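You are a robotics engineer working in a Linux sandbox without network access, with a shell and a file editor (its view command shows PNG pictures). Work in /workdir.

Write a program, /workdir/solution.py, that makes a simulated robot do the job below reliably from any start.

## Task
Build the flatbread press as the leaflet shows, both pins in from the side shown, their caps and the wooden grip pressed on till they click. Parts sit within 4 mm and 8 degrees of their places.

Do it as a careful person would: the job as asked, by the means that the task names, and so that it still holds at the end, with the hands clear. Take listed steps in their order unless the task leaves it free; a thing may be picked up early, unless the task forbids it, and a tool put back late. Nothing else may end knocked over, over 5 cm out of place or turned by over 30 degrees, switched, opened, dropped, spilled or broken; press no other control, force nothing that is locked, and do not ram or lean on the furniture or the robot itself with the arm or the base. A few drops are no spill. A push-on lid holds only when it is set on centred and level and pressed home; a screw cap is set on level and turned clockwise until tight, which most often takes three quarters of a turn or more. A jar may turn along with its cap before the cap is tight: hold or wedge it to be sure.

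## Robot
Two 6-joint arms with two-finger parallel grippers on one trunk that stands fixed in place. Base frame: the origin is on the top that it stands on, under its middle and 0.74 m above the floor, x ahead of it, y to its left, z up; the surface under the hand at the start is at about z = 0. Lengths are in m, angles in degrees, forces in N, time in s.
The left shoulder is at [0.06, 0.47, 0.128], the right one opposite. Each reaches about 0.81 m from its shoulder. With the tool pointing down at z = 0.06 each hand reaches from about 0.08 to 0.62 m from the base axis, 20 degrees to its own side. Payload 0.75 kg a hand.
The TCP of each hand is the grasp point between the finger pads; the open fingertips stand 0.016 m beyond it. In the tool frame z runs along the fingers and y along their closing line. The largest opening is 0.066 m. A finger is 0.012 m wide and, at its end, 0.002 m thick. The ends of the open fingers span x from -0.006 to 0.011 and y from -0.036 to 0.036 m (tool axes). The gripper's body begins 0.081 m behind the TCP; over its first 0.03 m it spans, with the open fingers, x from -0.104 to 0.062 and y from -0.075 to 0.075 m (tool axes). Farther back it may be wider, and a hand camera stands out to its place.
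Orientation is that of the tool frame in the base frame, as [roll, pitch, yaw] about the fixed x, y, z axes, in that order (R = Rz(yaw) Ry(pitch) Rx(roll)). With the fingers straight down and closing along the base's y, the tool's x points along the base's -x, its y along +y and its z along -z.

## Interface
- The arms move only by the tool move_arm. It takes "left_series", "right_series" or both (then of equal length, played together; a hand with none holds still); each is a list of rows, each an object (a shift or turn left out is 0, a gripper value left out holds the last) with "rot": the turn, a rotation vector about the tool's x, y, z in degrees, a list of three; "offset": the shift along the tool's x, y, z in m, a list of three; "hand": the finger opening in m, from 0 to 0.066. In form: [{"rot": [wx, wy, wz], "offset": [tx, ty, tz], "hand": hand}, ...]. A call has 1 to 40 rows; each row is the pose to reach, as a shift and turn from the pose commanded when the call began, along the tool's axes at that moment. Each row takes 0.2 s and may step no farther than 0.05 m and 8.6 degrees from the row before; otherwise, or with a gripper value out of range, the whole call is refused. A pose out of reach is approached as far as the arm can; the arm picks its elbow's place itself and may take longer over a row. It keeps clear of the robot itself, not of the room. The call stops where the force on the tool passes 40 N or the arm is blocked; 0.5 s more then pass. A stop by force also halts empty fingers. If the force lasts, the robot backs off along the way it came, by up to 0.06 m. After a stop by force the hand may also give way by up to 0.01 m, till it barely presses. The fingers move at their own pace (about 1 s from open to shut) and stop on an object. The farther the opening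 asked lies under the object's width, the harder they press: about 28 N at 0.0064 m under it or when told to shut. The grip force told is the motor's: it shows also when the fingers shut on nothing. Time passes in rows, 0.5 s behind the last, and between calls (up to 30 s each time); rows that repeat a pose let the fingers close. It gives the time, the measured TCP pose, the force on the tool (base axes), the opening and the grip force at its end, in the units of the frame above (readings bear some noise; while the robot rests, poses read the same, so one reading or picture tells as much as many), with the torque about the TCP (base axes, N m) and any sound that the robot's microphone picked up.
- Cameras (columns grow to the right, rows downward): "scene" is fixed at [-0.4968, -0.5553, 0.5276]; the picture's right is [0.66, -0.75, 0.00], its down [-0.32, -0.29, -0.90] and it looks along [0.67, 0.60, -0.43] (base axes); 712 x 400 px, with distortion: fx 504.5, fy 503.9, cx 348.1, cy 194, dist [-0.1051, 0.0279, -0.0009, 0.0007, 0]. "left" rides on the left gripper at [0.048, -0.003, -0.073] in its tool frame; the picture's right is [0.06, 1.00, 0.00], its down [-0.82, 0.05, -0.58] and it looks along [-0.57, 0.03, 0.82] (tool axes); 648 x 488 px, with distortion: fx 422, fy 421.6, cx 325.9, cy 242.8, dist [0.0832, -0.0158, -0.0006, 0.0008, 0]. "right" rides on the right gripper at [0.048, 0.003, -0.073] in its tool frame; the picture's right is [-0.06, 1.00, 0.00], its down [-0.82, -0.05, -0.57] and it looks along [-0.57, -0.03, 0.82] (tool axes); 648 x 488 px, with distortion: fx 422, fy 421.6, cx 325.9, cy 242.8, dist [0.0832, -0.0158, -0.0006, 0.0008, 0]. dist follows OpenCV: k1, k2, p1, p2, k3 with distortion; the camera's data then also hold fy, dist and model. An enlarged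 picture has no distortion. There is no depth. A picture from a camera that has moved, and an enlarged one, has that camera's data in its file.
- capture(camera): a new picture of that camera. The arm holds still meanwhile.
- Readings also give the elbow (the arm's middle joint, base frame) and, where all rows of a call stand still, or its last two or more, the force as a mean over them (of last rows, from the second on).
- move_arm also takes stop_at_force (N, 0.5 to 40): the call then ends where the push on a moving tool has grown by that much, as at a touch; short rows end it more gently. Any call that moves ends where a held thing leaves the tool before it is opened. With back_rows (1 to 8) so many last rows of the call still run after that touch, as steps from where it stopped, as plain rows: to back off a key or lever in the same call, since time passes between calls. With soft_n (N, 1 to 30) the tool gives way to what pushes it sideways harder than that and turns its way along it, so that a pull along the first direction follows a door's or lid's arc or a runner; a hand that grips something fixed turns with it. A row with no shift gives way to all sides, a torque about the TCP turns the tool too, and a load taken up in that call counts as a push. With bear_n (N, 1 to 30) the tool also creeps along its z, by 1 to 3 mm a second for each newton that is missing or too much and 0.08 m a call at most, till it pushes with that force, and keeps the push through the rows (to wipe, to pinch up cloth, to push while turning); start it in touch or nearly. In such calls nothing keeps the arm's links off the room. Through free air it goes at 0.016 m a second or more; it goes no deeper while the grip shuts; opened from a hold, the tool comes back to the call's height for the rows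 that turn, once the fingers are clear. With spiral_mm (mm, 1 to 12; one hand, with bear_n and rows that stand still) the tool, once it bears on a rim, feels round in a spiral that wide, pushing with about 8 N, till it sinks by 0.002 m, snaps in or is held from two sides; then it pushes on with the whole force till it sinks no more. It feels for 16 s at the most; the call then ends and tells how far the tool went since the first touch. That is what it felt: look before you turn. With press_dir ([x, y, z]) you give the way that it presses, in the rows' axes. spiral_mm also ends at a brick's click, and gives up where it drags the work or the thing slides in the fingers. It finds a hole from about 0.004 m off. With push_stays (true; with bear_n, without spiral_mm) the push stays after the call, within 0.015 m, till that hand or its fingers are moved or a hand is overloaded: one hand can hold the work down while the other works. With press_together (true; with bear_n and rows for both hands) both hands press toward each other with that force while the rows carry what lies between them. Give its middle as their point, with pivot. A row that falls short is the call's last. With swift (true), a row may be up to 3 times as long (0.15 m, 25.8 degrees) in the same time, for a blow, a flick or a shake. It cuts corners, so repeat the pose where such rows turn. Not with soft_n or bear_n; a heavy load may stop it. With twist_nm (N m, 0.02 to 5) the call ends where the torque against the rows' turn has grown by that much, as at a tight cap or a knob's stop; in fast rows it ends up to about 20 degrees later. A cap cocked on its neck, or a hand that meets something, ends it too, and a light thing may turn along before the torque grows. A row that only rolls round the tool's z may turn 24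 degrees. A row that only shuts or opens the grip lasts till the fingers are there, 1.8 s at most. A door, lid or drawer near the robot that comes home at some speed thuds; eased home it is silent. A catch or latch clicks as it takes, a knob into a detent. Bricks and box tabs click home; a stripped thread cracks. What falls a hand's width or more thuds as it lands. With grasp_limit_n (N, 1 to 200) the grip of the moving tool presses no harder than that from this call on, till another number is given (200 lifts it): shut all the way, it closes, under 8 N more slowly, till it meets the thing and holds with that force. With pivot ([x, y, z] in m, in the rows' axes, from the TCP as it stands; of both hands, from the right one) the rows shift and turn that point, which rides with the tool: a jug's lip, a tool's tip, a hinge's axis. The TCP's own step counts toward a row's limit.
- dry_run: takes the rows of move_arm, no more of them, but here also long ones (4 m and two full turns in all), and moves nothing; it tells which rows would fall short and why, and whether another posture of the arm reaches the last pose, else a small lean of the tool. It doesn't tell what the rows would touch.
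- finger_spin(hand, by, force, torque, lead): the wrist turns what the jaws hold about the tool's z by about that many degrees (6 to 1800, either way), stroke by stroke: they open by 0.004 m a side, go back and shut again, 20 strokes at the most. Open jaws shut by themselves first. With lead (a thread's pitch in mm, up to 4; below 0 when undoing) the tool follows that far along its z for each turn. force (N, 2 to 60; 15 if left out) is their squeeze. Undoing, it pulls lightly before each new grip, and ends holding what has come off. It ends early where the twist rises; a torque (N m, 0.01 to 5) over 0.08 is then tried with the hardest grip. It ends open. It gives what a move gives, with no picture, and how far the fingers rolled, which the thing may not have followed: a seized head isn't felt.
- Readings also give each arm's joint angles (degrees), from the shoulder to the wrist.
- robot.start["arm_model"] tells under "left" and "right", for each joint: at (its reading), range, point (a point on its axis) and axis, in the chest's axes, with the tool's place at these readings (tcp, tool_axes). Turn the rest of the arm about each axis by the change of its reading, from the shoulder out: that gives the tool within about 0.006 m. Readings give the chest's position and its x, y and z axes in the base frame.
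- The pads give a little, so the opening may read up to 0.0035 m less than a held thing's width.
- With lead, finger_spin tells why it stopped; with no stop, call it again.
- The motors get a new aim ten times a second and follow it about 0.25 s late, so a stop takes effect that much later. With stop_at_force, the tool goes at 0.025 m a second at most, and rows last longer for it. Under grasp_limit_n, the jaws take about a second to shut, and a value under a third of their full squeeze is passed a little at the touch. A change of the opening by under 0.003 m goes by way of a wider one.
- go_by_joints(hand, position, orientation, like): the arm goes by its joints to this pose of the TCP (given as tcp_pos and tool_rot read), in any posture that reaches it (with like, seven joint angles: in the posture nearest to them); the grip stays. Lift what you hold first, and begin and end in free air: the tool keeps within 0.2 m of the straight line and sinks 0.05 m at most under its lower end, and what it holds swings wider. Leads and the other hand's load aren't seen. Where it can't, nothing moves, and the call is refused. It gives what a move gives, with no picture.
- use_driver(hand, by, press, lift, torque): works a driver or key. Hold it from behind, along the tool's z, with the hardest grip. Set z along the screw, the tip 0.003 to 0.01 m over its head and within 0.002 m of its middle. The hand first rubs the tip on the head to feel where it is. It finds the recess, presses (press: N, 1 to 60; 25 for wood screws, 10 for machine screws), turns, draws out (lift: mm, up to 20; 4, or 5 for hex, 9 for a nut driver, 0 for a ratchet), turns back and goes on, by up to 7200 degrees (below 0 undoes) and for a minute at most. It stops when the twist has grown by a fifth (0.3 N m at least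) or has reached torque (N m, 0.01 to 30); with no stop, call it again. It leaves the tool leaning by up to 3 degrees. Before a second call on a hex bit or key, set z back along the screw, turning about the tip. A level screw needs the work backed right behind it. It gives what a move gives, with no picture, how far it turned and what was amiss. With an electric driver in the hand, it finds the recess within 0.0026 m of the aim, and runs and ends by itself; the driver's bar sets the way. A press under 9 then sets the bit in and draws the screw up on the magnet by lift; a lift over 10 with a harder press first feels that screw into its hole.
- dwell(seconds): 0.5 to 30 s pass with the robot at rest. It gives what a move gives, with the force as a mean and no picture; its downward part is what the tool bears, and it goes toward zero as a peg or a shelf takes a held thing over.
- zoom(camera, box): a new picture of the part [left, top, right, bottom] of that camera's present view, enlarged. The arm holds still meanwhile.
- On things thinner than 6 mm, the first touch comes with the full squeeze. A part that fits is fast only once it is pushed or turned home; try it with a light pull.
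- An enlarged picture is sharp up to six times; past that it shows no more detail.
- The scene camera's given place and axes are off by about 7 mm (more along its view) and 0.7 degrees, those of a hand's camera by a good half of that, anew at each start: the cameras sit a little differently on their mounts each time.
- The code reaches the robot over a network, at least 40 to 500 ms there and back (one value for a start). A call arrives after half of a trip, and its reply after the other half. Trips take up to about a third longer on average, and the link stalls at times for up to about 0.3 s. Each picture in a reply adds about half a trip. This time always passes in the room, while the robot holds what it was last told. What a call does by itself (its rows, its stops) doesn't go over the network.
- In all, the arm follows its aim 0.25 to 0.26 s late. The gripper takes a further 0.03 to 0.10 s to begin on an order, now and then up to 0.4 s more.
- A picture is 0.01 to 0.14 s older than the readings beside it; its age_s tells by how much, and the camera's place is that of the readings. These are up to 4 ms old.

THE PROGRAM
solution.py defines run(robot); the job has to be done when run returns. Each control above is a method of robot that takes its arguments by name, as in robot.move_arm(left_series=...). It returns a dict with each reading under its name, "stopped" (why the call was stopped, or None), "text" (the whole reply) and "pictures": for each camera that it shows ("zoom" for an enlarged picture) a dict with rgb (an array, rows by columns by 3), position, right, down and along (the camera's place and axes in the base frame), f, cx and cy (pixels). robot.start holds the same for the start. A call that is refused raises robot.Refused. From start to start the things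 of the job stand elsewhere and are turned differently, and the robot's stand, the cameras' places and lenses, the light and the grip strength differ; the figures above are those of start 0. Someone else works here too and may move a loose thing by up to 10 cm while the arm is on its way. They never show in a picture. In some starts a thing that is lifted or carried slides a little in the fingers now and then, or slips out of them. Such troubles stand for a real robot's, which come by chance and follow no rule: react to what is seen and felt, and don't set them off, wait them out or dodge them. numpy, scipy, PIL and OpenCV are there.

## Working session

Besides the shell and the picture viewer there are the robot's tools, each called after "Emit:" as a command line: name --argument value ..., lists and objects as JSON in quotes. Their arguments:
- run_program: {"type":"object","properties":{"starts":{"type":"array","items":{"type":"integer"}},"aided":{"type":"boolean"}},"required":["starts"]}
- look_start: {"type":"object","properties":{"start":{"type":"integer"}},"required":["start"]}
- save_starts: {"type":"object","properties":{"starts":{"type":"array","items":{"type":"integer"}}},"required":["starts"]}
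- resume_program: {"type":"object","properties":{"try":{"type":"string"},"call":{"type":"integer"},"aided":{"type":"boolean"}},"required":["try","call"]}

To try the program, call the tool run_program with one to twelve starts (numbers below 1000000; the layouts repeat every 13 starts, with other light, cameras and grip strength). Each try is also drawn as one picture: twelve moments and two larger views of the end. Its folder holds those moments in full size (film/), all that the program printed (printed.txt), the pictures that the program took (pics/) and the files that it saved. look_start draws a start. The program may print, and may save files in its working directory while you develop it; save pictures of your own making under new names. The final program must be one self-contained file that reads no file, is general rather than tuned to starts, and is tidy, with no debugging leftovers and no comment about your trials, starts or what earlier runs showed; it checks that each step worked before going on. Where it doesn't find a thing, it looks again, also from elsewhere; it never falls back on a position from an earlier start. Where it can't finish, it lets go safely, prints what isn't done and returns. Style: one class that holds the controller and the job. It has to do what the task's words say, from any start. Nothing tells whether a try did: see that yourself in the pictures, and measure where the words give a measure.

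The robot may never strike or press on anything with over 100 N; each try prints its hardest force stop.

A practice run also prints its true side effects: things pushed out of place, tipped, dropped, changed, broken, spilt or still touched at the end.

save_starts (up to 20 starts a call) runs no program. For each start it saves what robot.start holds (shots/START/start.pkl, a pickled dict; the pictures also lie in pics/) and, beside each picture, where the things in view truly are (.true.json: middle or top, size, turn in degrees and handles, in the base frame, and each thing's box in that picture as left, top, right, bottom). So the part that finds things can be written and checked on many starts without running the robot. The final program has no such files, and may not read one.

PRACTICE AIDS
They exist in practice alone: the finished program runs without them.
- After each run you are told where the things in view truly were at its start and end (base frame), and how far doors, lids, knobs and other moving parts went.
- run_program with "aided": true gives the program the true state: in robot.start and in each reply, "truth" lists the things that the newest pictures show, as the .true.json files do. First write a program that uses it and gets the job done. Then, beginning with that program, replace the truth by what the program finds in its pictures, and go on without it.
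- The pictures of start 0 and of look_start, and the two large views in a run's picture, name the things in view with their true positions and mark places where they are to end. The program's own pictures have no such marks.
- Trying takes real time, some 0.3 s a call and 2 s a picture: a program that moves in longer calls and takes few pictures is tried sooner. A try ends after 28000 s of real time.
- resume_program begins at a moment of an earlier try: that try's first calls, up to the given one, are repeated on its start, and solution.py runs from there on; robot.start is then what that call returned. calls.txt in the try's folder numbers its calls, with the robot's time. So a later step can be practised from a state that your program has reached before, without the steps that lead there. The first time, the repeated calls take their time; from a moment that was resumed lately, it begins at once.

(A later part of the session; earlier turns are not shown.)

```bash
cd /workdir; cat src/d_vision.py
```

```text
# ---------------------------------------------------------------- pictures

TABLE_GRID = np.mgrid[-40:70, -50:50, 0:1].reshape(3, 110, 100).transpose(1, 2, 0) * 0.01


def camera_pose(picture):
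    u, _, vt = np.linalg.svd(np.c_[picture["right"], picture["down"], picture["along"]])
    return pose(picture["position"], u @ vt)


def make_view(picture, rig, mount, **more):
    """A picture with its lens, and its camera's place on the rig (a hand or the room) that carries it."""
    image = cv2.GaussianBlur(picture["rgb"].astype(np.float32), (0, 0), 0.8)
    return Bag(rig=rig, mount=mount, image=image, size=image.shape[1::-1],
               focal=np.array([picture["f"], picture.get("fy", picture["f"])]),
               centre=np.array([picture["cx"], picture["cy"]]), dist=np.array(picture.get("dist", np.zeros(5)), float), **more)


def tones(rgb):
    """Lightness, redness and blueness on a scale on which shadows count for little."""
    return np.log(rgb + 20) @ np.array([[25, 130, 0], [25, -130, -130], [25, 0, 130]], np.float32)


def project(view, points):
    """Pixels of points given in the camera's frame."""
    flat = np.clip(points[..., :2] / np.maximum(points[..., 2:], 1e-3), -1.3, 1.3)
    x, y = flat[..., 0], flat[..., 1]
    k1, k2, p1, p2, k3 = view.dist
    r2 = x * x + y * y
    gain = 1 + r2 * (k1 + r2 * (k2 + r2 * k3))
    bent = np.stack([x * gain + 2 * p1 * x * y + p2 * (r2 + 2 * x * x),
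                     y * gain + 2 * p2 * x * y + p1 * (r2 + 2 * y * y)], -1)
    return bent * view.focal + view.centre


def onto_level(view, camera, pixels, height):
    """Where the rays through the pixels meet a level plane, and how far that is from the camera."""
    flat = cv2.undistortPoints(((np.reshape(pixels, (-1, 2)) - view.centre) / view.focal)[:, None], np.eye(3), view.dist)[:, 0]
    rays = np.c_[flat, np.ones(len(flat))] @ camera[:3, :3].T
    depth = (camera[2, 3] - height) / np.maximum(-rays[:, 2], 0.05)
    return camera[:3, 3] + rays * depth[:, None], depth


def inside(view, pixels, margin=3):
    return ((pixels > margin) & (pixels < np.array(view.size) - 1 - margin)).all(-1)


def sample(image, pixels):
    pixels = np.asarray(pixels, np.float32)
    return cv2.remap(image, pixels[..., 0], pixels[..., 1], cv2.INTER_LINEAR, borderMode=cv2.BORDER_REPLICATE)


def outline(form, view, placed, others=(), most=260):
    """The shape's edge points that the camera sees; poses are in the camera's frame."""
    eye = inv(placed)[:3, 3]
    ray = unit(eye - form.core)
    face1, face2 = (form.n1 * ray).sum(1), (form.n2 * ray).sum(1)
    border = face1 * face2 <= 0
    index = np.flatnonzero((border | (form.sharp & (np.minimum(face1, face2) > 0.12))) & (form.trust > 0))
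    shown = inside(view, project(view, apply(placed, form.core[index])))
    share = form.trust[index] @ shown / max(form.trust[index].sum(), 1)
    index = index[shown]
    index = index[(np.arange(len(index)) * 0.618034) % 1 < 1.5 * most / max(len(index), 1)]
    middle = unit(form.n1[index] + form.n2[index])
    side = unit(np.cross(form.tangent[index], ray[index]))
    side *= np.where((side * middle).sum(1) < 0, -1, 1)[:, None]
    points = form.core[index] + form.rounding[index, None] * np.where(border[index, None], side, middle)
    seen = ~hidden(form, eye, points + 0.2 * MM * middle, 0.1 * MM, form.owner[index])
    facing = form.trust[index] @ seen
    for other, where, margin in others:
        seen &= ~hidden(other, inv(where)[:3, 3], apply(inv(where) @ placed, points), margin)
    index, points, side = index[seen], points[seen], side[seen]
    pixels = project(view, apply(placed, points))
    normal = unit(project(view, apply(placed, points + 1e-4 * form.tangent[index])) - pixels)[:, ::-1] * (1, -1)
    return Bag(points=points, pixels=pixels, normal=normal, trust=form.trust[index] * np.where(border[index], 1.0, 0.4),
               share=share * form.trust[index].sum() / max(facing, 1))


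def outlines(view, poses):
    """The name, outline and pixels per mm of each body in a view; a body with a margin only hides others."""
    camera = inv(poses[view.rig] @ view.mount)
    for body in view.bodies:
        name, form, margin = body
        if margin is None:
            others = [(b[1], camera @ poses[b[0]], b[2] or 0.3 * MM) for b in view.bodies if b is not body]
            edge = outline(form, view, camera @ poses[name], others)
            if len(edge.points) > 5:
                yield name, edge, view.focal[0] * MM / np.median(apply(camera @ poses[name], edge.points)[:, 2])


def find_edges(view, edge, reach):
    """The three best steps of colour across each edge point: their offsets in pixels and their strengths."""
    offsets = np.arange(-reach - 3, reach + 4)
    along = edge.normal[:, ::-1] * (1, -1)
    across = edge.pixels[:, None] + offsets[:, None] * edge.normal[:, None]
    profile = sum(sample(view.image, across + k * along[:, None]) for k in (-3, -1.5, 0, 1.5, 3)) / 5
    shade = tones(profile)
    step = norm(shade[:, 2:] - shade[:, :-2], axis=2) * inside(view, across[:, 1:-1], 0)
    here = step[:, 2:-2]
    strength = np.where((here >= step[:, 1:-3]) & (here > step[:, 3:-1]), here, 0)
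    best = np.argsort(-strength, axis=1)[:, :3]
    strength = np.take_along_axis(strength, best, 1)
    worth = np.clip((strength - 2.5) / 9, 0, 1) * (strength / np.maximum(strength[:, :1], 1e-6)) ** 0.75
    window = best[..., None] + np.arange(5)
    rise = ((profile[:, 2:] - profile[:, :-2]) ** 2).sum(2)[np.arange(len(across))[:, None, None], window] ** 1.5 + 1e-6
    return (rise * offsets[1 + window]).sum(2) / rise.sum(2), worth


def fit_poses(poses, views, ties, reaches):
    """Moves the named poses till the edges of each view's bodies lie on those in its picture.

    A view's bodies are (pose name, shape, margin).
    ties: (name, parent name or None, expected pose in the parent, spread).
    reaches: how far to look for an edge in each round, in mm.
    Gives the poses, and for each rig and body its counts of matched and of all edge points.
    """
    poses, column = dict(poses), {name: 6 * k for k, name in enumerate(poses)}
    for reach_mm in reaches:
        groups = []
        for view in views:
            for name, edge, scale in outlines(view, poses):
                reach = int(np.clip(reach_mm * scale, 3, 70))
                groups.append((view, name, edge, scale, reach, *find_edges(view, edge, reach)))
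        for narrow in (0.6, 0.4, 0.25, 0.17):
            H, g = np.zeros((6 * len(poses),) * 2), np.zeros(6 * len(poses))
            counts = {pair: np.zeros(2) for pair in product(poses, poses)}
            for view, name, edge, scale, reach, offsets, worth in groups:
                placed = inv(poses[view.rig] @ view.mount) @ poses[name]
                points = apply(placed, edge.points)
                miss = offsets - ((project(view, points) - edge.pixels) * edge.normal).sum(1)[:, None]
                noise = np.hypot(0.4, 0.12 * scale)
                weight = worth / (1 + (miss / max(narrow * reach, 1.5 * noise)) ** 2) ** 2
                pick = np.arange(len(miss)), weight.argmax(1)
                counts[view.rig, name] += edge.trust @ ((worth[pick] > 0.15) & (np.abs(miss[pick]) < 3 * noise)), edge.trust.sum()
                weight = weight[pick] * edge.trust * min(1, 60 / len(miss)) / noise ** 2
                pull = np.c_[edge.normal, -(edge.normal * points[:, :2]).sum(1) / points[:, 2]] * view.focal[0] / points[:, 2:]
                J = np.zeros((len(miss), len(g)))
                for key, frame, sign in ((name, placed, 1), (view.rig, inv(view.mount), -1)):
                    local = pull @ frame[:3, :3]
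                    J[:, column[key]:column[key] + 6] += sign * np.c_[local, np.cross(apply(inv(frame), points), local)]
                H += J.T @ (J * weight[:, None])
                g += J.T @ (weight * miss[pick])
            for name, parent, expected, sigma in ties:
                relative = inv(poses[parent]) @ poses[name] if parent else poses[name]
                J = np.zeros((6, len(g)))
                J[:, column[name]:column[name] + 6] = np.eye(6)
                if parent:
                    J[:, column[parent]:column[parent] + 6] = -adjoint(inv(relative))
                error = inv(expected) @ relative
                J[:3] = error[:3, :3] @ J[:3]
                H += J.T @ (J / sigma[:, None] ** 2)
                g -= J.T @ (to_twist(error) / sigma ** 2)
            step = np.linalg.solve(H, g)
            poses = {name: T @ from_twist(step[column[name]:column[name] + 6]) for name, T in poses.items()}
    return Bag(poses=poses, counts=counts)


def match(fit, view, *names):
    """The share of the bodies' edge points that lie on edges of a view's picture."""
    hits, total = sum(fit.counts[view.rig, name] for name in names)
    return hits / max(total, 8)


def edge_maps(view, shrink):
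    """For eight directions, how clearly an edge runs near each pixel of the shrunk picture."""
    small = tones(cv2.resize(view.image, None, fx=1 / shrink, fy=1 / shrink, interpolation=cv2.INTER_AREA))
    gx, gy = (cv2.Sobel(small, cv2.CV_32F, *order, scale=0.25) for order in ((1, 0), (0, 1)))
    maps = []
    for angle in np.arange(8) * np.pi / 8:
        across = norm(gx * np.cos(angle) + gy * np.sin(angle), axis=2)
        along = norm(gy * np.cos(angle) - gx * np.sin(angle), axis=2)
        clear = np.sqrt(np.clip((across - 1.5 * along - 3) / 50, 0, 1)).astype(np.float32)
        maps.append(cv2.GaussianBlur(cv2.dilate(clear, np.ones((3, 3))), (0, 0), 1.0))
    return np.array(maps)


def direction_bins(normal):
    return np.round(np.arctan2(normal[..., 1], normal[..., 0]) * 8 / np.pi).astype(int) % 8


def best_slide(maps, shrink, edges, radius):
    """The shift in pixels, up to the radius, that lays outlines best on the picture's edges, and its score."""
    r = int(radius / shrink) + 1
    padded = np.pad(maps, ((0, 0), (r, r + 1), (r, r + 1)))
    total = np.zeros((2 * r + 1, 2 * r + 1), np.float32)
    for edge in edges:
        for k, (u, v), trust in zip(direction_bins(edge.normal), (edge.pixels / shrink).astype(int), edge.trust):
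            total += trust * padded[k, v:v + 2 * r + 1, u:u + 2 * r + 1]
    v, u = np.unravel_index(total.argmax(), total.shape)
    return np.array([u - r, v - r]) * shrink, total.max() / max(sum(edge.trust.sum() for edge in edges), 8)


def best_shift(view, poses, names, radius):
    """The shift across the line of sight, up to a radius in mm, that lays some bodies best on a picture's edges."""
    seen = [(edge, scale) for name, edge, scale in outlines(view, poses) if name in names]
    if not seen:
        return np.zeros(3)
    scale = max(seen, key=lambda entry: entry[0].trust.sum())[1]
    shrink = max(1, 0.6 * scale)
    slide = best_slide(edge_maps(view, shrink), shrink, [edge for edge, _ in seen], radius * scale)[0]
    return (poses[view.rig] @ view.mount)[:3, :2] @ slide / scale * MM


def free_pixels(view):
    """The picture's pixels that the hand's own fingers leave free."""
    rows, columns = np.mgrid[2:view.size[1]:4, 2:view.size[0]:4]
    rays = np.c_[(np.c_[columns.ravel(), rows.ravel()] - view.centre) / view.focal, np.ones(rows.size)]
    covered = hidden(finger_shape(round(view.width)), view.mount[:3, 3], apply(view.mount, rays), 2 * MM)
    return cv2.resize(covered.reshape(rows.shape).astype(np.uint8), view.size) == 0


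def against_table(view):
    """The picture's tones less those of the table, which is the yellowest wide surface in it."""
    shade = tones(view.image)
    free = shade[free_pixels(view)][::7]
    return shade - np.median(free[np.abs(free[:, 2] - np.percentile(free[:, 2], 25)) < 3], 0)


def patches(view, camera, part):
    """Where on the table the patches lie that have a part's colour and about its size, largest first."""
    shade = against_table(view)
    mask = ((shade > part.colour[0]) & (shade < part.colour[1])).all(2) & free_pixels(view)
    _, _, stats, centres = cv2.connectedComponentsWithStats(cv2.morphologyEx(mask.astype(np.uint8), cv2.MORPH_OPEN, np.ones((4, 4))))
    if len(stats) == 1:
        return []
    spots, depth = onto_level(view, camera, centres[1:], part.rests[0][2, 3] + part.middle[2] * MM)
    area = stats[1:, cv2.CC_STAT_AREA] * (depth / view.focal[0] / MM) ** 2
    return [spots[k] for k in np.argsort(-area) if part.area[0] < area[k] < part.area[1] and depth[k] < 0.55][:5]


def shows_bore(view, seen, half):
    """Whether the end of a cap or grip that faces the camera has a dark hole; None if no end faces it well."""
    eye = (inv(seen) @ view.mount)[:3, 3]
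    if abs(eye[0]) - half * MM < 0.25 * norm(eye):
        return None
    angles = np.arange(16) * np.pi / 8
    rings = [[(np.sign(eye[0]) * half, r * np.cos(a), r * np.sin(a)) for a in angles] for r in (2, 7.5)]
    inner, outer = np.median(tones(sample(view.image, project(view, apply(inv(view.mount) @ seen, np.array(rings) * MM))))[..., 0], 1)
    return outer - inner


def leaflet_place(bare):
    """The leaflet's pose: where its footprint best fills a bay in the map of bare table."""
    cells, best = np.mgrid[-25:26, -25:26, 0:1].reshape(3, 51, 51).transpose(1, 2, 0) * 10, (-np.inf, None)
    for yaw in range(0, 360, 2):
        back, aside, _ = apply(turn("z", -yaw), cells).transpose(2, 0, 1)
        outside = np.maximum(np.abs(back - 70) - 70, np.abs(aside) - 210)
        border = (outside > 3) & (outside < 25) & (back < 120)
        kernel = np.where(outside < -3, -4, border * np.where(np.abs(aside) > 210, 2, 1))
        score = cv2.filter2D(bare, -1, kernel.astype(np.float32), borderType=cv2.BORDER_CONSTANT)
        if score.max() > best[0]:
            best = score.max(), on_table(*TABLE_GRID.reshape(-1, 3)[score.argmax(), :2], yaw)
    return best[1]


def bare_table(view, camera):
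    """Which cells of the table's grid a view shows to be bare."""
    shade = against_table(view)
    plain = (np.abs(shade[..., 1:]) < (12, 7)).all(2) & (shade[..., 0] > -45) & free_pixels(view)
    points = apply(inv(camera), TABLE_GRID)
    pixels = project(view, points)
    shown = inside(view, pixels) & (points[..., 2] > 0.05) & (norm(points, axis=2) < 0.6)
    return sample(cv2.erode(plain.astype(np.float32), np.ones((5, 5))), pixels) * shown
```

```bash
cd /workdir; cat src/e_move.py
```

```text
class PressBuilder:
    """Moves the two arms, keeps track of the parts, and takes the leaflet's steps in their order."""

    def __init__(self, robot):
        self.robot, self.random = robot, np.random.default_rng(0)
        self.arms = []
        for hand in ("left", "right"):
            chain = make_chain(robot.start, hand)
            mount = inv(chain.tool) @ camera_pose(robot.start["pictures"][hand])
            self.arms.append(Bag(hand=hand, chain=chain, joints=chain.at, aim=chain.at, offsets=np.zeros(6), fix=EYE,
                                 mount=mount, opening=OPEN, load=None, hold=None, bias=EYE, drag=None))
        self.stand = stand_shape([arm.chain for arm in self.arms])
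        self.places = {"leaflet": shift(310)}    # till it is seen, the far side of the table is left to the leaflet
        self.floor = 0.07                        # and till the parts are seen, the hands stay over all of them
        self.views, self.table, self.mounted, self.snapped = [], None, [], False
        self.homes, self.lost = {}, {}           # where parts were picked up, and near where missing ones were last
        self.read(robot.start)

    # ------------------------------------------------------------ the arms

    def read(self, reply):
        for arm in self.arms:
            rough = np.array(reply[arm.hand + "_joint angles"])[arm.chain.used] * DEG
            weights = 1 / spread(1, 1)
            J = weights[:, None] * jacobian(arm.chain, rough)
            miss = weights * to_twist(inv(forward(arm.chain, rough)[0]) @ read_pose(reply, arm.hand))
            arm.joints = rough + np.linalg.solve(J.T @ J + np.eye(6) / DEG ** 2, J.T @ miss)
            arm.width, arm.force = reply[arm.hand + "_grip_width"] / MM, np.array(reply[arm.hand + "_contact_force"])
        for sound in re.findall("snap|click|pop", "".join(re.findall("^heard.*", reply["text"], re.M))):
            self.snapped = sound != "pop"
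        return reply

    def other(self, arm):
        return self.arms[arm is self.arms[0]]

    def tool(self, arm, joints=None):
        """Where the hand truly is at these joint readings."""
        return forward(arm.chain, (arm.joints if joints is None else joints) + arm.offsets)[0] @ arm.fix

    def solve(self, arm, goals, near=None):
        """Joint readings for true poses of the hand, and the degrees of freedom left there (below 0: out of reach)."""
        goals = np.asarray(goals) @ inv(arm.fix)
        joints, found = solve_joints(arm.chain, goals, first_guess(arm.chain, goals) if near is None else near + arm.offsets)
        return joints - arm.offsets, np.where(found, freedom(arm.chain, joints - arm.offsets), -99)

    def limbs(self, arm, joints, opening):
        """The shapes of an arm with their poses; the fingers and their load come first."""
        tool, links = forward(arm.chain, joints + arm.offsets)
        tool = tool @ arm.fix
        load = [(kind(arm.load).form, tool @ arm.hold)] if arm.load else []
        return [(finger_shape(round(opening)), tool)] + load + [(GRIPPER, tool)] + [(bone, links[k]) for k, bone in arm.chain.bones]

    def clearance(self, arm, joints, opening=None, slack=0, touch=(), skip=(), partner=None):
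        """Free millimetres round the arm in each posture; fingers and load get some slack, and may touch some things."""
        limbs = self.limbs(arm, np.atleast_2d(joints), arm.width if opening is None else opening)
        points = np.concatenate([apply(T, form.skin) for form, T in limbs], 1)
        tips = np.arange(points.shape[1]) < sum(len(form.skin) for form, _ in limbs[:2 if arm.load else 1])
        other = self.other(arm)
        things = [("robot", *limb) for limb in [(self.stand, EYE)] + (self.limbs(other, other.joints, other.width) if partner is None else partner)]
        things += [(name, kind(name).form, T) for name, T in self.places.items() if name not in (arm.load, *skip)]
        flat = points.reshape(-1, 3)
        gaps = [("table", flat[:, 2] - self.floor)] + [(name, gap(form, T, flat)) for name, form, T in things]
        return np.min([free.reshape(points.shape[:2]) / MM + tips * (99 if name in touch else slack) for name, free in gaps], (0, 2))

    def send(self, aims, pace=30, rest=0, **options):
        """Leads the motors' aims along paths of joint angles, given as (arm, path); pace is in mm for each row."""
        tracks = []
        for arm, path in aims:
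            path = np.vstack([arm.aim, path])
            poses = forward(arm.chain, path)[0]
            distance, angle = apart(poses[:-1], poses[1:])
            tracks.append((arm, path, np.r_[0, np.cumsum(np.maximum(distance / pace, angle / min(7, pace)) + 1e-9)]))
        count = int(max(marks[-1] for _, _, marks in tracks)) + 1
        shares = np.minimum(np.arange(1, count + rest + 1) / count, 1)
        for chunk in np.array_split(shares, len(shares) // 41 + 1):
            series = {}
            for arm, path, marks in tracks:
                steps = np.array([np.interp(chunk * marks[-1], marks, column) for column in path.T]).T
                twists = to_twist(inv(forward(arm.chain, arm.aim)[0]) @ forward(arm.chain, steps)[0])
                series[arm.hand + "_series"] = [{"offset": v[:3].tolist(), "rot": (v[3:] / DEG).tolist(),
                                                 "hand": float(arm.opening * MM)} for v in twists]
                arm.aim = steps[-1]
            reply = self.read(self.robot.move_arm(**series, **options))
            if reply["stopped"]:
                for arm, _ in aims:
                    arm.aim = arm.joints
                return False
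        return True

    def follow(self, arm, path, pace=30, **options):
        """Takes the joints along a path, with the aim led ahead by the joints' play."""
        lead, aims = arm.aim - arm.joints, []
        for before, joints in zip(np.vstack([arm.joints, path]), path):
            lead = np.clip(lead + (joints - before) * PLAY / (0.08 * DEG), -PLAY, PLAY)
            aims.append(joints + lead)
        done, arm.drag = self.send([(arm, np.array(aims))], pace, **options), None
        arm.aim = arm.joints + np.clip(arm.aim - arm.joints, -PLAY, PLAY)
        return done

    def trace(self, arm, poses, joints):
        """The joint path through a row of poses, or None where it leaves the arm's reach."""
        path = []
        for T in poses:
            joints, free = self.solve(arm, T, joints)
            if free < -6:
                return None
            path.append(joints)

    def glide(self, arm, goal, pace=15, **options):
        """Moves the hand straight to a pose."""
        start = self.tool(arm)
        twist = to_twist(inv(start) @ goal)
        count = int(max(apart(start, goal)) / 8) + 1
        path = self.trace(arm, [start @ from_twist(twist * k / count) for k in range(1, count + 1)], arm.joints)
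        if path is None:
            raise RuntimeError(f"the {arm.hand} hand can't reach where it has to go")
        return self.follow(arm, path, pace, **options)

    def inch(self, arm, point, goal):
        """One fine step that brings a point of the hand toward a place.

        Each joint's lead and play are kept as a cloud of guesses, which every step's outcome narrows.
        """
        if arm.drag is None:
            play = PLAY * np.exp(self.random.normal(0.12, 0.25, (500, 6)))
            lead = play * np.clip((arm.aim - arm.joints) / PLAY + self.random.normal(0, 0.4, play.shape), -1, 1)
            arm.drag = Bag(play=play, offset=lead - arm.aim + arm.joints)
        drag, aimed = arm.drag, forward(arm.chain, arm.aim)[0]
        lead, here = drag.offset + arm.aim - arm.joints, apply(self.tool(arm), point)
        per_shift = inv(jacobian(arm.chain, arm.aim))[:, :3] @ aimed[:3, :3].T * MM
        per_turn = (apply(self.tool(arm, arm.joints + 1e-4 * np.eye(6)), [point])[:, 0] - here) / 1e-4 / MM
        step = (goal - here) / MM
        for scatter in (6, 2.5, 1, 0.4):
            steps = step + np.vstack([np.zeros(3), self.random.normal(0, scatter, (300, 3))])
            turns = yielded(lead[:60] + (steps @ per_shift.T)[:, None], drag.play[:60], 1.6)
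            misses = turns.mean(1) @ per_turn - (goal - here) / MM
            step = steps[np.argmin((misses ** 2).sum(1) + 0.4 * turns.var(1) @ (per_turn ** 2).sum(1) + 3e-4 * (steps ** 2).sum(1))]
        before, aim = arm.joints, solve_joints(arm.chain, shift(*step) @ aimed, arm.aim)[0]
        done = self.send([(arm, aim[None])], rest=2)
        surprise = (arm.joints - before - yielded(drag.offset + aim - before, drag.play, 1.6)) / (np.array([3, 3, 7, 5, 7, 5]) * 0.01 * DEG)
        for j, weights in enumerate((1 + surprise.T ** 2 / 6) ** -3.5):
            kept = self.random.choice(len(weights), len(weights), p=weights / weights.sum())
            drag.offset[:, j], drag.play[:, j] = drag.offset[kept, j], drag.play[kept, j]
        drag.offset += self.random.normal(0, 0.025 * DEG, lead.shape)
        drag.play *= np.exp(self.random.normal(0, 0.03, lead.shape))
        return done

    def settle(self, arm, goal, within=1.0, point=np.zeros(3), tries=10):
        """Moves straight to a pose, and corrects till a point of the hand is within so many mm of its place."""
        for attempt in range(tries):
            distance, angle = apart(self.tool(arm) @ pose(point), goal @ pose(point))
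            if attempt < 2 and (distance > 6 or angle > 1.0):
                done = self.glide(arm, goal, rest=2)
            elif distance > within:
                done = self.inch(arm, point, apply(goal, point))
            else:
                return True
            if not done:
                break
        return False

    def rise(self, arm, height, pace=20):
        return self.glide(arm, shift(z=height) @ self.tool(arm), pace)

    def set_fingers(self, arm, opening, **options):
        arm.opening = min(opening, OPEN)
        self.send([(arm, arm.aim[None])], **options)

    def routes(self, arm, goal):
        """Ways to a posture as rows of corners, from the plainest to ever wider detours."""
        def raised(joints, height):
            lifted, free = self.solve(arm, shift(z=height) @ self.tool(arm, joints), joints)
            return lifted if free > 0 else joints
        yield [goal]
        for first, last in ((50, 0), (0, 50), (50, 50), (110, 50), (50, 110), (120, 120)):
            yield [raised(arm.joints, first), raised(goal, last), goal]
        for width in np.linspace(5, 35, 60):
            first, last = raised(arm.joints, self.random.uniform(0, 120)), raised(goal, self.random.uniform(0, 120))
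            middle = (first + last) / 2 + (self.random.normal(size=6) * (1, 0.6, 0.6, 0.3, 0.5, 2) - (0, 0.5, 0, 0, 0, 0)) * width * DEG
            if freedom(arm.chain, middle) > 0:
                yield [first, middle, last, goal]

    def travel(self, arm, goal, opening=None):
        """Takes the arm to a posture by a way that keeps clear of all that is known."""
        if opening is not None and opening < arm.opening:
            self.set_fingers(arm, opening)
        for _ in range(3):
            need = min(22, self.clearance(arm, [arm.joints, goal]).min()) - 3
            best = (-np.inf, None)
            for corners in self.routes(arm, goal):
                free = self.clearance(arm, between(np.array([arm.joints, *corners]), 2.5)).min()
                best = max(best, (free, corners), key=lambda option: option[0])
                if free >= need:
                    break
            if best[0] < min(need, 6):
                break
            corners = [b for a, b in zip([arm.joints] + best[1], best[1]) if np.abs(b - a).max() > 1e-4]
            if all(self.follow(arm, between(np.array([arm.joints, corner]))[1:], 22 if arm.load else 35, rest=2) for corner in corners):
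                if opening is not None and opening > arm.opening:
                    self.set_fingers(arm, opening)
                return
            self.check_load(arm)
            self.rise(arm, 20)
        raise RuntimeError(f"the {arm.hand} arm finds no clear way")

    def check_load(self, arm):
        if arm.load and arm.width < kind(arm.load).width - 7:
            name, arm.load = arm.load, None
            self.lost[name] = apply(self.tool(arm) @ arm.hold, np.array(kind(name).middle) * MM) * (1, 1, 0)
            raise RuntimeError(f"the {name} slipped out of the fingers")

    def choose(self, arm, goals, costs, need=20, test=None, **how):
        """Of many poses of the hand, the index and posture of a cheap one that is in reach and clear; or None."""
        joints, free = self.solve(arm, goals)
        costs = costs + np.maximum(0, 20 - free) / 10 + np.abs(joints - arm.joints).max(1) / (400 * DEG)
        order = [k for k in np.argsort(costs) if free[k] > 4]
        for first in range(0, len(order), 12):
            batch = order[first:first + 12]
            for k, free_mm in zip(batch, self.clearance(arm, joints[batch], **how)):
                if free_mm >= need and (test is None or test(k, joints[k])):
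                    return k, joints[k]
        return None

    def park(self, arm):
        """Raises the hand and takes it to its own side."""
        x, y, _ = arm.chain.points[0]
        spots = list(product((0.22, 0.16), (0.1, 0, -0.1), (0.2, 0.26)))
        goals = [pose((x + ahead, y - np.sign(y) * inward, z)) @ pointing(-60 * np.sign(y)) for ahead, inward, z in spots]
        found = self.choose(arm, goals, np.arange(len(goals)) * 0.3, need=30)
        if found:
            self.travel(arm, found[1])

    # ------------------------------------------------------------ looking

    def shoot(self, arm, target=None, span=None):
        """A view from the hand's camera; with a target, enlarged to a span in mm around it."""
        picture = None
        if target is not None:
            lens = make_view(self.robot.start["pictures"][arm.hand], arm.hand, arm.mount)
            point = apply(inv(self.tool(arm) @ arm.mount), target)
            size = np.array(lens.size)
            half = size / size[1] * max(lens.focal[0] * span * MM / 2 / max(point[2], 0.03), size[1] / 8)
            if half[1] < 0.42 * size[1]:
                centre = np.clip(project(lens, point), half, size - half)
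                box = np.r_[centre - half, centre + half].round().astype(int).tolist()
                picture = self.robot.zoom(camera=arm.hand, box=box)["pictures"]["zoom"]
        if picture is None:
            picture = self.robot.capture(camera=arm.hand)["pictures"][arm.hand]
        return make_view(picture, arm.hand, arm.mount, arm=arm, joints=arm.joints, width=arm.width)

    def face(self, arm, target, distance, wish, test=None):
        """Brings the hand's camera to look at a point, from about a wished (heading or headings, tilt)."""
        stances = np.array(list(product(range(-180, 180, 15), (-25, -10, 5, 20, 35), (1, 1.25))))
        ray = apply(arm.mount, [(0, -0.18 * far * distance, far * distance) for far in stances[:, 2]])
        goals = np.array([pose(target) @ pointing(heading, tilt) @ pose(-point) for (heading, tilt, _), point in zip(stances, ray)])
        costs = np.abs(wrap(stances[:, :1] - wish[0])).min(1) / 30 + np.abs(stances[:, 1] - wish[1]) / 20 + 4 * stances[:, 2]
        found = self.choose(arm, goals, costs, need=25, test=test, opening=None if arm.load else OPEN)
        if found:
            self.travel(arm, found[1], None if arm.load else OPEN)
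        return bool(found)
```

```bash
cd /workdir; cat src/f_look.py src/g_hold.py
```

```text
    def camera(self, view):
        return self.tool(view.arm, view.joints) @ view.mount

    def screens(self, view):
        """What the hand that took a view hides of it."""
        return [(view.rig, finger_shape(round(view.width)), 1.5 * MM)]

    def hunt(self, view, name, place, turns, radius, loose=spread(1, 0.25), least=0.3):
        """Seeks a part near a place in a view, turned by any of the given angles and shifted by up to a radius in mm.

        Gives the share of its outline that is in sight and that matches, and its pose as seen from the hand.
        """
        part, tool, best = kind(name), self.tool(view.arm, view.joints), None
        form, middle = press_shape(tuple(self.mounted)) if name == "base" and self.mounted else part.form, np.array(part.middle) * MM
        scale = view.focal[0] * MM / max(apply(inv(tool @ view.mount) @ place, middle)[2], 0.05)
        grain = max(1 / scale, np.clip(part.size / 80, 0.7, 2.5))
        maps, view.bodies = edge_maps(view, grain * scale), [(name, form, None)] + self.screens(view)
        fingers = [(finger_shape(round(view.width)), inv(view.mount), 1.5 * MM)]
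        ties = [(view.rig, None, tool, loose)]
        for reach in (radius, 4 * grain):
            camera, centre, scored = tool @ view.mount, apply(place, middle), []
            for angle in turns:
                guess = pose(centre) @ turn("z", angle) @ pose(-centre) @ place
                edge = outline(form, view, inv(camera) @ guess, fingers, 100)
                if edge.share > least:
                    slide, score = best_slide(maps, grain * scale, [edge], reach * scale)
                    moved = onto_level(view, camera, project(view, apply(inv(camera), centre)) + slide, centre[2])[0][0]
                    scored.append((score * edge.share ** 0.3, pose(moved - centre) @ guess))
            starts = []
            for angle in (0, 160, 9, 9):
                starts += [guess for _, guess in sorted(scored, key=lambda entry: -entry[0])
                           if all(apart(guess, other)[1] > angle for other in starts)][:1]
            for guess in starts:
                fit = fit_poses({view.rig: camera @ inv(view.mount), name: guess}, [view], ties + [(name, None, guess, lying(guess))],
                                np.array([4, 2.5, 1.5, 0.8]) * grain)
                seen = inv(fit.poses[view.rig]) @ fit.poses[name]
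                share = outline(form, view, inv(view.mount) @ seen, fingers).share
                if best is None or match(fit, view, name) * share ** 0.2 > best.match * best.share ** 0.2:
                    best = Bag(match=match(fit, view, name), share=share, seen=seen, place=self.tool(view.arm, view.joints) @ seen)
                    tool, place = fit.poses[view.rig], fit.poses[name]
            if best is None or best.match < 0.35:
                break
        return best

    def spot(self, view, name, loose=spread(1, 0.25)):
        """All the places at which a view shows a part of this kind, wherever they are."""
        part = kind(name)
        spots = patches(view, self.camera(view), kind("plate") if name == "base" and self.mounted else part)
        finds = [self.hunt(view, name, on_table(x, y, 0) @ shift(-part.middle[0]) @ rest,
                           range(0, 360, 4 if part.size > 100 else 10), 6 + part.size / 6, loose)
                 for x, y, _ in spots for rest in part.rests[:None if name in self.homes else 1]]
        return sorted((find for find in finds if find and find.match > part.match and find.share > 0.55), key=lambda find: -find.match)

    def gauge_camera(self, arm, views):
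        """Finds how the camera sits on the hand, from the fingers' outlines at several openings."""
        for view in views:
            view.bodies = [("fingers", fingertip_shape(view.width), None)]
        ties = [(arm.hand, None, EYE, spread(0.01, 0.01)), ("fingers", None, EYE, spread(5, 0.25))]
        best, fingers = 0.88, None
        for depth, aside, ahead in product((0, -6, 6), (0, -4, 4), (0, -3, 3)):
            fit = fit_poses({arm.hand: EYE, "fingers": shift(ahead - 0.7 * depth, aside, depth)}, views, ties, (8, 5, 3, 2, 1))
            if match(fit, views[0], "fingers") > best:
                best, fingers = match(fit, views[0], "fingers"), fit.poses["fingers"]
            if best > 0.95:
                break
        if fingers is not None:
            arm.mount = inv(fingers) @ arm.mount
        return fingers is not None

    def gauge_joints(self, sights):
        """Finds the errors of the joints' readings from sights (view, base as seen from the hand); gives the worst miss."""
        def misses(x):
            for arm, mine in zip(self.arms, x[:24].reshape(2, 12)):
                arm.offsets, arm.fix = mine[:6], from_twist(mine[6:])
            self.places["base"] = base = on_table(x[24], x[25], x[26] / DEG)
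            errors = [to_twist(inv(base) @ self.tool(view.arm, view.joints) @ seen) / spread(0.8, 0.3) for view, seen in sights]
            return np.r_[np.ravel(errors), x[:24] / np.tile(np.r_[np.ones(6) * 3 * DEG, spread(1.5, 0.6)], 2)]

        base = self.places["base"]
        x = least_squares(misses, np.r_[np.zeros(24), base[:2, 3], yaw_of(base) * DEG], loss="soft_l1", f_scale=2, x_scale=0.01).x
        return np.abs(misses(x)[:-24]).reshape(-1, 6).max(1)

    def look_for_base(self, arm, round_):
        """Gauges the hand's camera over the middle of the table, and finds the base from there."""
        side = np.sign(arm.chain.points[0, 1])
        gauged = False
        for x, y, heading in ((0.19, 0.04, -90), (0.2, -0.06, -60), (0.17, 0.14, -120), (0.26, 0.04, -30), (0.1, 0.1, -150)):
            if self.face(arm, (x, y * side, 0), 0.36, ((heading + 25 * round_) * side, -10)):
                views = [self.shoot(arm)]
                if not gauged:
                    self.set_fingers(arm, 24, rest=3)
                    gauged = self.gauge_camera(arm, views + [self.shoot(arm)])
                    views[0].mount = arm.mount
                finds = self.spot(views[0], "base", spread(10, 4)) if gauged else []
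                if finds and finds[0].match > 0.78:
                    self.places["base"] = finds[0].place
                    return views[0], finds[0].seen
        raise RuntimeError("the base is not found")

    def calibrate(self):
        """Looks at the base from many postures of both arms, to learn where the hands truly are."""
        for round_ in range(3):
            sights = []
            for arm in self.arms:
                side = np.sign(arm.chain.points[0, 1])
                sights.append(self.look_for_base(arm, round_))
                for heading, tilt, distance in ((-15, -10, 0.28), (-50, 5, 0.26), (-90, -25, 0.26), (-125, 20, 0.27),
                                                (-165, -10, 0.28), (-75, 20, 0.3), (-140, -10, 0.3), (-35, -10, 0.3)):
                    if sum(view.arm is arm for view, _ in sights) < 6 and self.face(
                            arm, apply(self.places["base"], (0, 0, 0.03)), distance, (heading * side, tilt)):
                        view = self.shoot(arm)
                        self.views.append(view)
                        for find in self.spot(view, "base", spread(8, 3))[:1]:
                            if find.match > 0.78:
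                                sights.append((view, find.seen))
                                self.places["base"] = find.place
                self.park(arm)
            misses = self.gauge_joints(sights)
            good = [sight for sight, miss in zip(sights, misses) if miss < 3.5]
            if all(sum(view.arm is arm for view, _ in good) >= 5 for arm in self.arms):
                self.gauge_joints(good)
                return
        raise RuntimeError("the views of the base don't agree")

    def note(self, name, finds):
        """Enters found parts under the names of their kind that have no place yet."""
        for find in finds:
            known = [T for other, T in self.places.items() if other.split()[-1] == name]
            wanted = [other for other in PARTS if other.split()[-1] == name and other not in self.places]
            centre = apply(find.place, np.array(kind(name).middle) * MM)
            clear = all(gap(kind(other).form, self.places[other], centre[None] + (0, 0, 0.004))[0] > 0
                        for other in ("leaflet", "rest", "base") if other in self.places and other != name and (name, other) != ("pin", "rest"))
            if wanted and clear and self.on_top(centre) and all(norm(T[:2, 3] - find.place[:2, 3]) > 0.017 for T in known):
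                self.places[wanted[0]] = find.place

    def on_top(self, points, margin=0.0):
        """Whether points lie over the table, by a margin."""
        return (np.atleast_2d(points)[:, :2] @ self.table[:, :2].T + self.table[:, 2]).max() < -margin

    def stations(self, arm):
        """Points of the table on an arm's side that a search looks at, each with a heading."""
        side = np.sign(arm.chain.points[0, 1])
        return [((x, y * side, 0), heading * side) for x, y, heading in (
            (0.27, 0.19, -20), (0.22, 0.34, -75), (0.04, 0.27, -100), (0.12, 0.16, -90),
            (0.16, 0.27, 20), (0.02, 0.14, -150), (0.33, 0.3, -120), (0.2, 0.02, -90), (0.08, 0.3, -30))]

    def survey(self):
        """Maps the table, the leaflet's stand and all the loose parts."""
        fresh = []
        for arm in self.arms:
            for target, heading in self.stations(arm)[:4]:
                if self.face(arm, target, 0.33, (heading, -10)):
                    fresh.append(self.shoot(arm))
            self.park(arm)
        bare = np.max([bare_table(view, self.camera(view)) for view in self.views + fresh], 0).astype(np.float32)
        self.table = ConvexHull(TABLE_GRID[cv2.morphologyEx(bare, cv2.MORPH_OPEN, np.ones((5, 5))) > 0.5][:, :2]).equations
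        self.places["leaflet"] = leaflet_place(bare)
        for name in ("plate", "lever", "pin", "cap", "grip"):
            finds = [find for view in fresh for find in self.spot(view, name)]
            self.note(name, sorted(finds, key=lambda find: -find.match * find.share))
            if name == "pin":
                self.search("low pin")
                self.search("high pin")
                first, second = self.places["low pin"], self.places["high pin"]
                self.places["rest"] = on_table(*(first + second)[:2, 3] / 2, yaw_of(first + second), 0.016)
        for name in PARTS:
            self.search(name)
        self.floor, self.views = 0.0, []

    def search(self, name, near=None):
        """Looks from place after place for a part whose place isn't known, first round where it was last."""
        spots = [(arm, *station) for arm in self.arms for station in self.stations(arm)[::-1]]
        if near is not None:
            arm = min(self.arms, key=lambda arm: norm(arm.chain.points[0] - near) + bool(arm.load))
            spots.sort(key=lambda spot: (spot[0] is not arm, norm(near - spot[1])))
            spots = [(arm, near, heading) for heading in (-60 * np.sign(arm.chain.points[0, 1]), -130 * np.sign(arm.chain.points[0, 1]))] + spots
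        for arm, target, heading in spots:
            if name in self.places:
                return
            if not arm.load and self.face(arm, target, 0.3, (heading, -10)):
                self.note(name.split()[-1], self.spot(self.shoot(arm), name))
        if name not in self.places:
            raise RuntimeError(f"the {name} is not found")

    def inspect(self, arm, name):
        """Takes a close, whole look at a loose part, and finds it anew if it has gone."""
        part = kind(name)
        for attempt in range(6):
            place = self.places[name]
            centre = apply(place, np.array(part.middle) * MM)
            lens = make_view(self.robot.start["pictures"][arm.hand], arm.hand, arm.mount)

            def whole(_, joints):
                camera = inv(self.tool(arm, joints) @ arm.mount)
                screens = [(finger_shape(OPEN), inv(arm.mount), 4 * MM), (self.stand, camera, 0)]
                return outline(part.form, lens, camera @ place, screens, 80).share > (0.97 if attempt < 3 else 0.8)

            across = 90 if part.size > 100 else 0
            heading = min((yaw_of(place) + across + flip + 25 * (attempt % 3) * (-1) ** attempt for flip in (0, 180)),
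                          key=lambda h: abs(wrap(h + 70 * np.sign(arm.chain.points[0, 1]))))
            if not self.face(arm, centre, 0.16 + part.size * 0.45 * MM, (heading, 5), whole):
                continue
            view = self.shoot(arm, centre, part.size + 55)
            find = self.hunt(view, name, place, range(0, 360, 4 if part.size > 100 else 10), 14 + part.size / 8)
            if find and find.match > part.match and find.share > 0.8:
                self.places[name] = find.place
                if name.split()[-1] not in ("cap", "grip"):
                    return
                half = np.max(part.form.skin[:, 0]) / MM
                bored = shows_bore(view, find.seen, half)
                if bored is not None:
                    if (bored > 4) != ((inv(find.seen) @ view.mount)[0, 3] > 0):
                        self.places[name] = find.place @ turn("z", 180)
                    return
            else:
                del self.places[name]
                self.search(name, centre)
        raise RuntimeError(f"the {name} can't be made out")

    def watch(self, arm, focus, span, helper=None, subjects=()):
        """Fits the press and what the hands hold to close pictures of a point; all places then hold for this arm as it reads.

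        Mounted parts named as subjects are sought each on its own. Gives each part's counts of matched and of all edge points.
        """
        eyes = [arm] + ([helper] if helper else [])
        views = [self.shoot(eye, apply(inv(eye.bias), focus), span) for eye in eyes]
        base, press = self.places["base"], ["base"] + self.mounted
        poses = {name: self.places[name] for name in press}
        ties = [("base", None, on_table(*base[:2, 3], yaw_of(base)), spread((10, 10, 0.5), (0.3, 0.3, 4)))]
        ties += [(name, *MATES[name], handling(name).play) for name in self.mounted]
        bodies, groups = [(name, kind(name).form, None) for name in press], [press] + [[name] for name in subjects]
        for hand in self.arms:
            poses[hand.hand] = hand.bias @ self.tool(hand)
            ties.append((hand.hand, None, self.tool(hand), spread(3, 0.5)))
            bodies.append((hand.hand, finger_shape(round(hand.width)), 1.5 * MM))
            if hand.load and hand in eyes:
                poses[hand.load] = poses[hand.hand] @ hand.hold
                ties.append((hand.load, hand.hand, hand.hold, spread((2, 0.7, 2), (1, 4, 1.5))))
                bodies.append((hand.load, kind(hand.load).form, None))
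                groups.append([hand.load])
        for view in views:
            view.bodies = bodies
        fit = self.fit_scene(poses, views, ties, groups)
        frame = self.tool(arm) @ inv(fit.poses[arm.hand])
        for name in press:
            self.places[name] = frame @ fit.poses[name]
        for hand in eyes:
            hand.bias = frame @ fit.poses[hand.hand] @ inv(self.tool(hand))
            if hand.load:
                hand.hold = inv(fit.poses[hand.hand]) @ fit.poses[hand.load]
        return {name: sum(fit.counts[view.rig, name] for view in views) for name in press}

    def fit_scene(self, poses, views, ties, groups):
        """Fits all poses; where a group of bodies matches a view badly, it slides and shakes that group and tries again."""
        def matches(fit):
            counts = np.array([sum(fit.counts[view.rig, name] for name in names) for view, names in pairs])
            return (counts[:, 0] + 5) / (counts[:, 1] + 6)

        pairs, best = list(product(views, groups)), fit_poses(poses, views, ties, (4, 2.5, 1.3, 0.7))
        for attempt in range(12):
            if matches(best).min() > 0.83 - 0.022 * attempt:
                break
            view, names = pairs[matches(best).argmin()]
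            start = dict(best.poses if attempt % 2 else poses)
            pivot = start[names[0]] @ (EYE if names[0] == "base" else shift(*handling(names[0]).pads))
            shake = spread((3, 3, 2), (0, 0, 2.5)) if names[0] == "base" else spread((3, 0, 3), (0, 7, 0))
            moved = pivot @ from_twist(self.random.normal(0, shake) * (attempt > 1)) @ inv(pivot)
            moved = pose(best_shift(view, {**start, **{name: moved @ start[name] for name in names}}, names, 14)) @ moved
            if names[0] == "base":
                carried = [view.rig] + [name for name, parent, _, _ in ties if parent == view.rig]
                start.update({name: inv(moved) @ start[name] for name in carried})
            else:
                start[names[0]] = moved @ start[names[0]]
            best = max(best, fit_poses(start, views, ties, (4, 2.5, 2, 1.3, 0.7)), key=lambda fit: matches(fit).sum())
        for (_, names), share in zip(pairs, matches(best)):
            if share < 0.57 and names[0] not in self.mounted:
                raise RuntimeError(f"the {names[0]} isn't seen where it should be")
        return best

    # ------------------------------------------------------------ holding

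    def access(self, arm, name, grasps, place=None):
        """How freely the hand gets at a part with each grasp: in mm of room, or half degrees of the joints."""
        hands = (self.places[name] if place is None else place) @ np.array(grasps)
        joints, free = self.solve(arm, np.concatenate([hands, hands @ shift(z=-40)]))
        skip = (name, "rest") if "pin" in name else (name,)
        room = self.clearance(arm, joints, min(kind(name).width + 18, OPEN), 6, ("table",), skip, [])
        return np.minimum(2 * free, room).reshape(2, -1).min(0)

    def take(self, arm, name, chosen):
        """Closes the fingers on a part that stands or lies still; tells whether it was there and is held."""
        part, back = kind(name), shift(z=-40)
        opening = min(part.width + 18, OPEN)
        self.travel(arm, self.solve(arm, self.places[name] @ chosen @ back)[0], OPEN)
        self.settle(arm, self.places[name] @ chosen @ back, 3)
        view = self.shoot(arm, apply(self.places[name] @ chosen, PAD[:3, 3]), min(part.size + 30, 130))
        find = self.hunt(view, name, self.places[name], (-6, -3, 0, 3, 6), 9, least=0.1)
        if not find or find.match < part.match:
            return False
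        self.places[name] = find.place
        arm.opening = opening
        self.settle(arm, find.place @ chosen @ shift(z=-26), 1.5)
        self.settle(arm, find.place @ chosen, 0.8)
        hold = inv(self.tool(arm)) @ find.place
        self.set_fingers(arm, 0)
        if abs(arm.width - part.width + 1) > 3.5:
            self.set_fingers(arm, opening)
            self.glide(arm, self.tool(arm) @ back)
            return False
        arm.load, arm.hold = name, shift(y=-apply(hold, apply(chosen, PAD[:3, 3]))[1] / MM) @ hold
        return True

    def relax(self, *arms):
        """Brings the aims back to where the joints are, so that the hands neither push nor creep."""
        self.send([(arm, arm.joints[None]) for arm in arms], 6, rest=1)

    def release(self, arm):
        """Opens the fingers, and draws the hand back."""
        self.places[arm.load] = self.tool(arm) @ arm.hold
        self.set_fingers(arm, arm.width + 14)
        arm.load = None
        self.glide(arm, self.tool(arm) @ shift(z=-40))

    def put_back(self, arm):
        """Lays the load down where it was first picked up."""
        goal = self.homes[arm.load] @ inv(arm.hold)
        self.rise(arm, 25, 10)
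        self.travel(arm, self.solve(arm, shift(z=45) @ goal)[0])
        for height in (12, 4, 1):
            self.settle(arm, shift(z=height) @ goal, 1.2, arm.hold[:3, 3], 5)
        self.release(arm)

    def lean(self, arm, joints, push, point=PAD[:3, 3]):
        """How far the aim must lead the soft joints for a point of the hand to push with a force (N, base axes)."""
        force = self.tool(arm, joints)[:3, :3].T @ push
        return jacobian(arm.chain, joints).T @ np.r_[force, np.cross(point, force)] / STIFFNESS

    def haul(self, arm, end, turned, driven):
        """Turns or drives the base, which the hand holds by a fork."""
        start = self.tool(arm) @ arm.hold
        start = on_table(*start[:2, 3], yaw_of(start))
        poses = np.array([start @ stroke(end, turned * s, driven * s) @ inv(arm.hold) for s in np.linspace(0, 1, 13)])
        path = self.trace(arm, poses[1:], arm.joints)
        if path is not None:
            pushes = unit(np.diff(apply(poses, PAD[None, :3, 3])[:, 0], axis=0)) * (4 if turned else 14)
            self.send([(arm, path + [self.lean(arm, joints, push) for joints, push in zip(path, pushes)])], 6, rest=2)
            self.relax(arm)
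```

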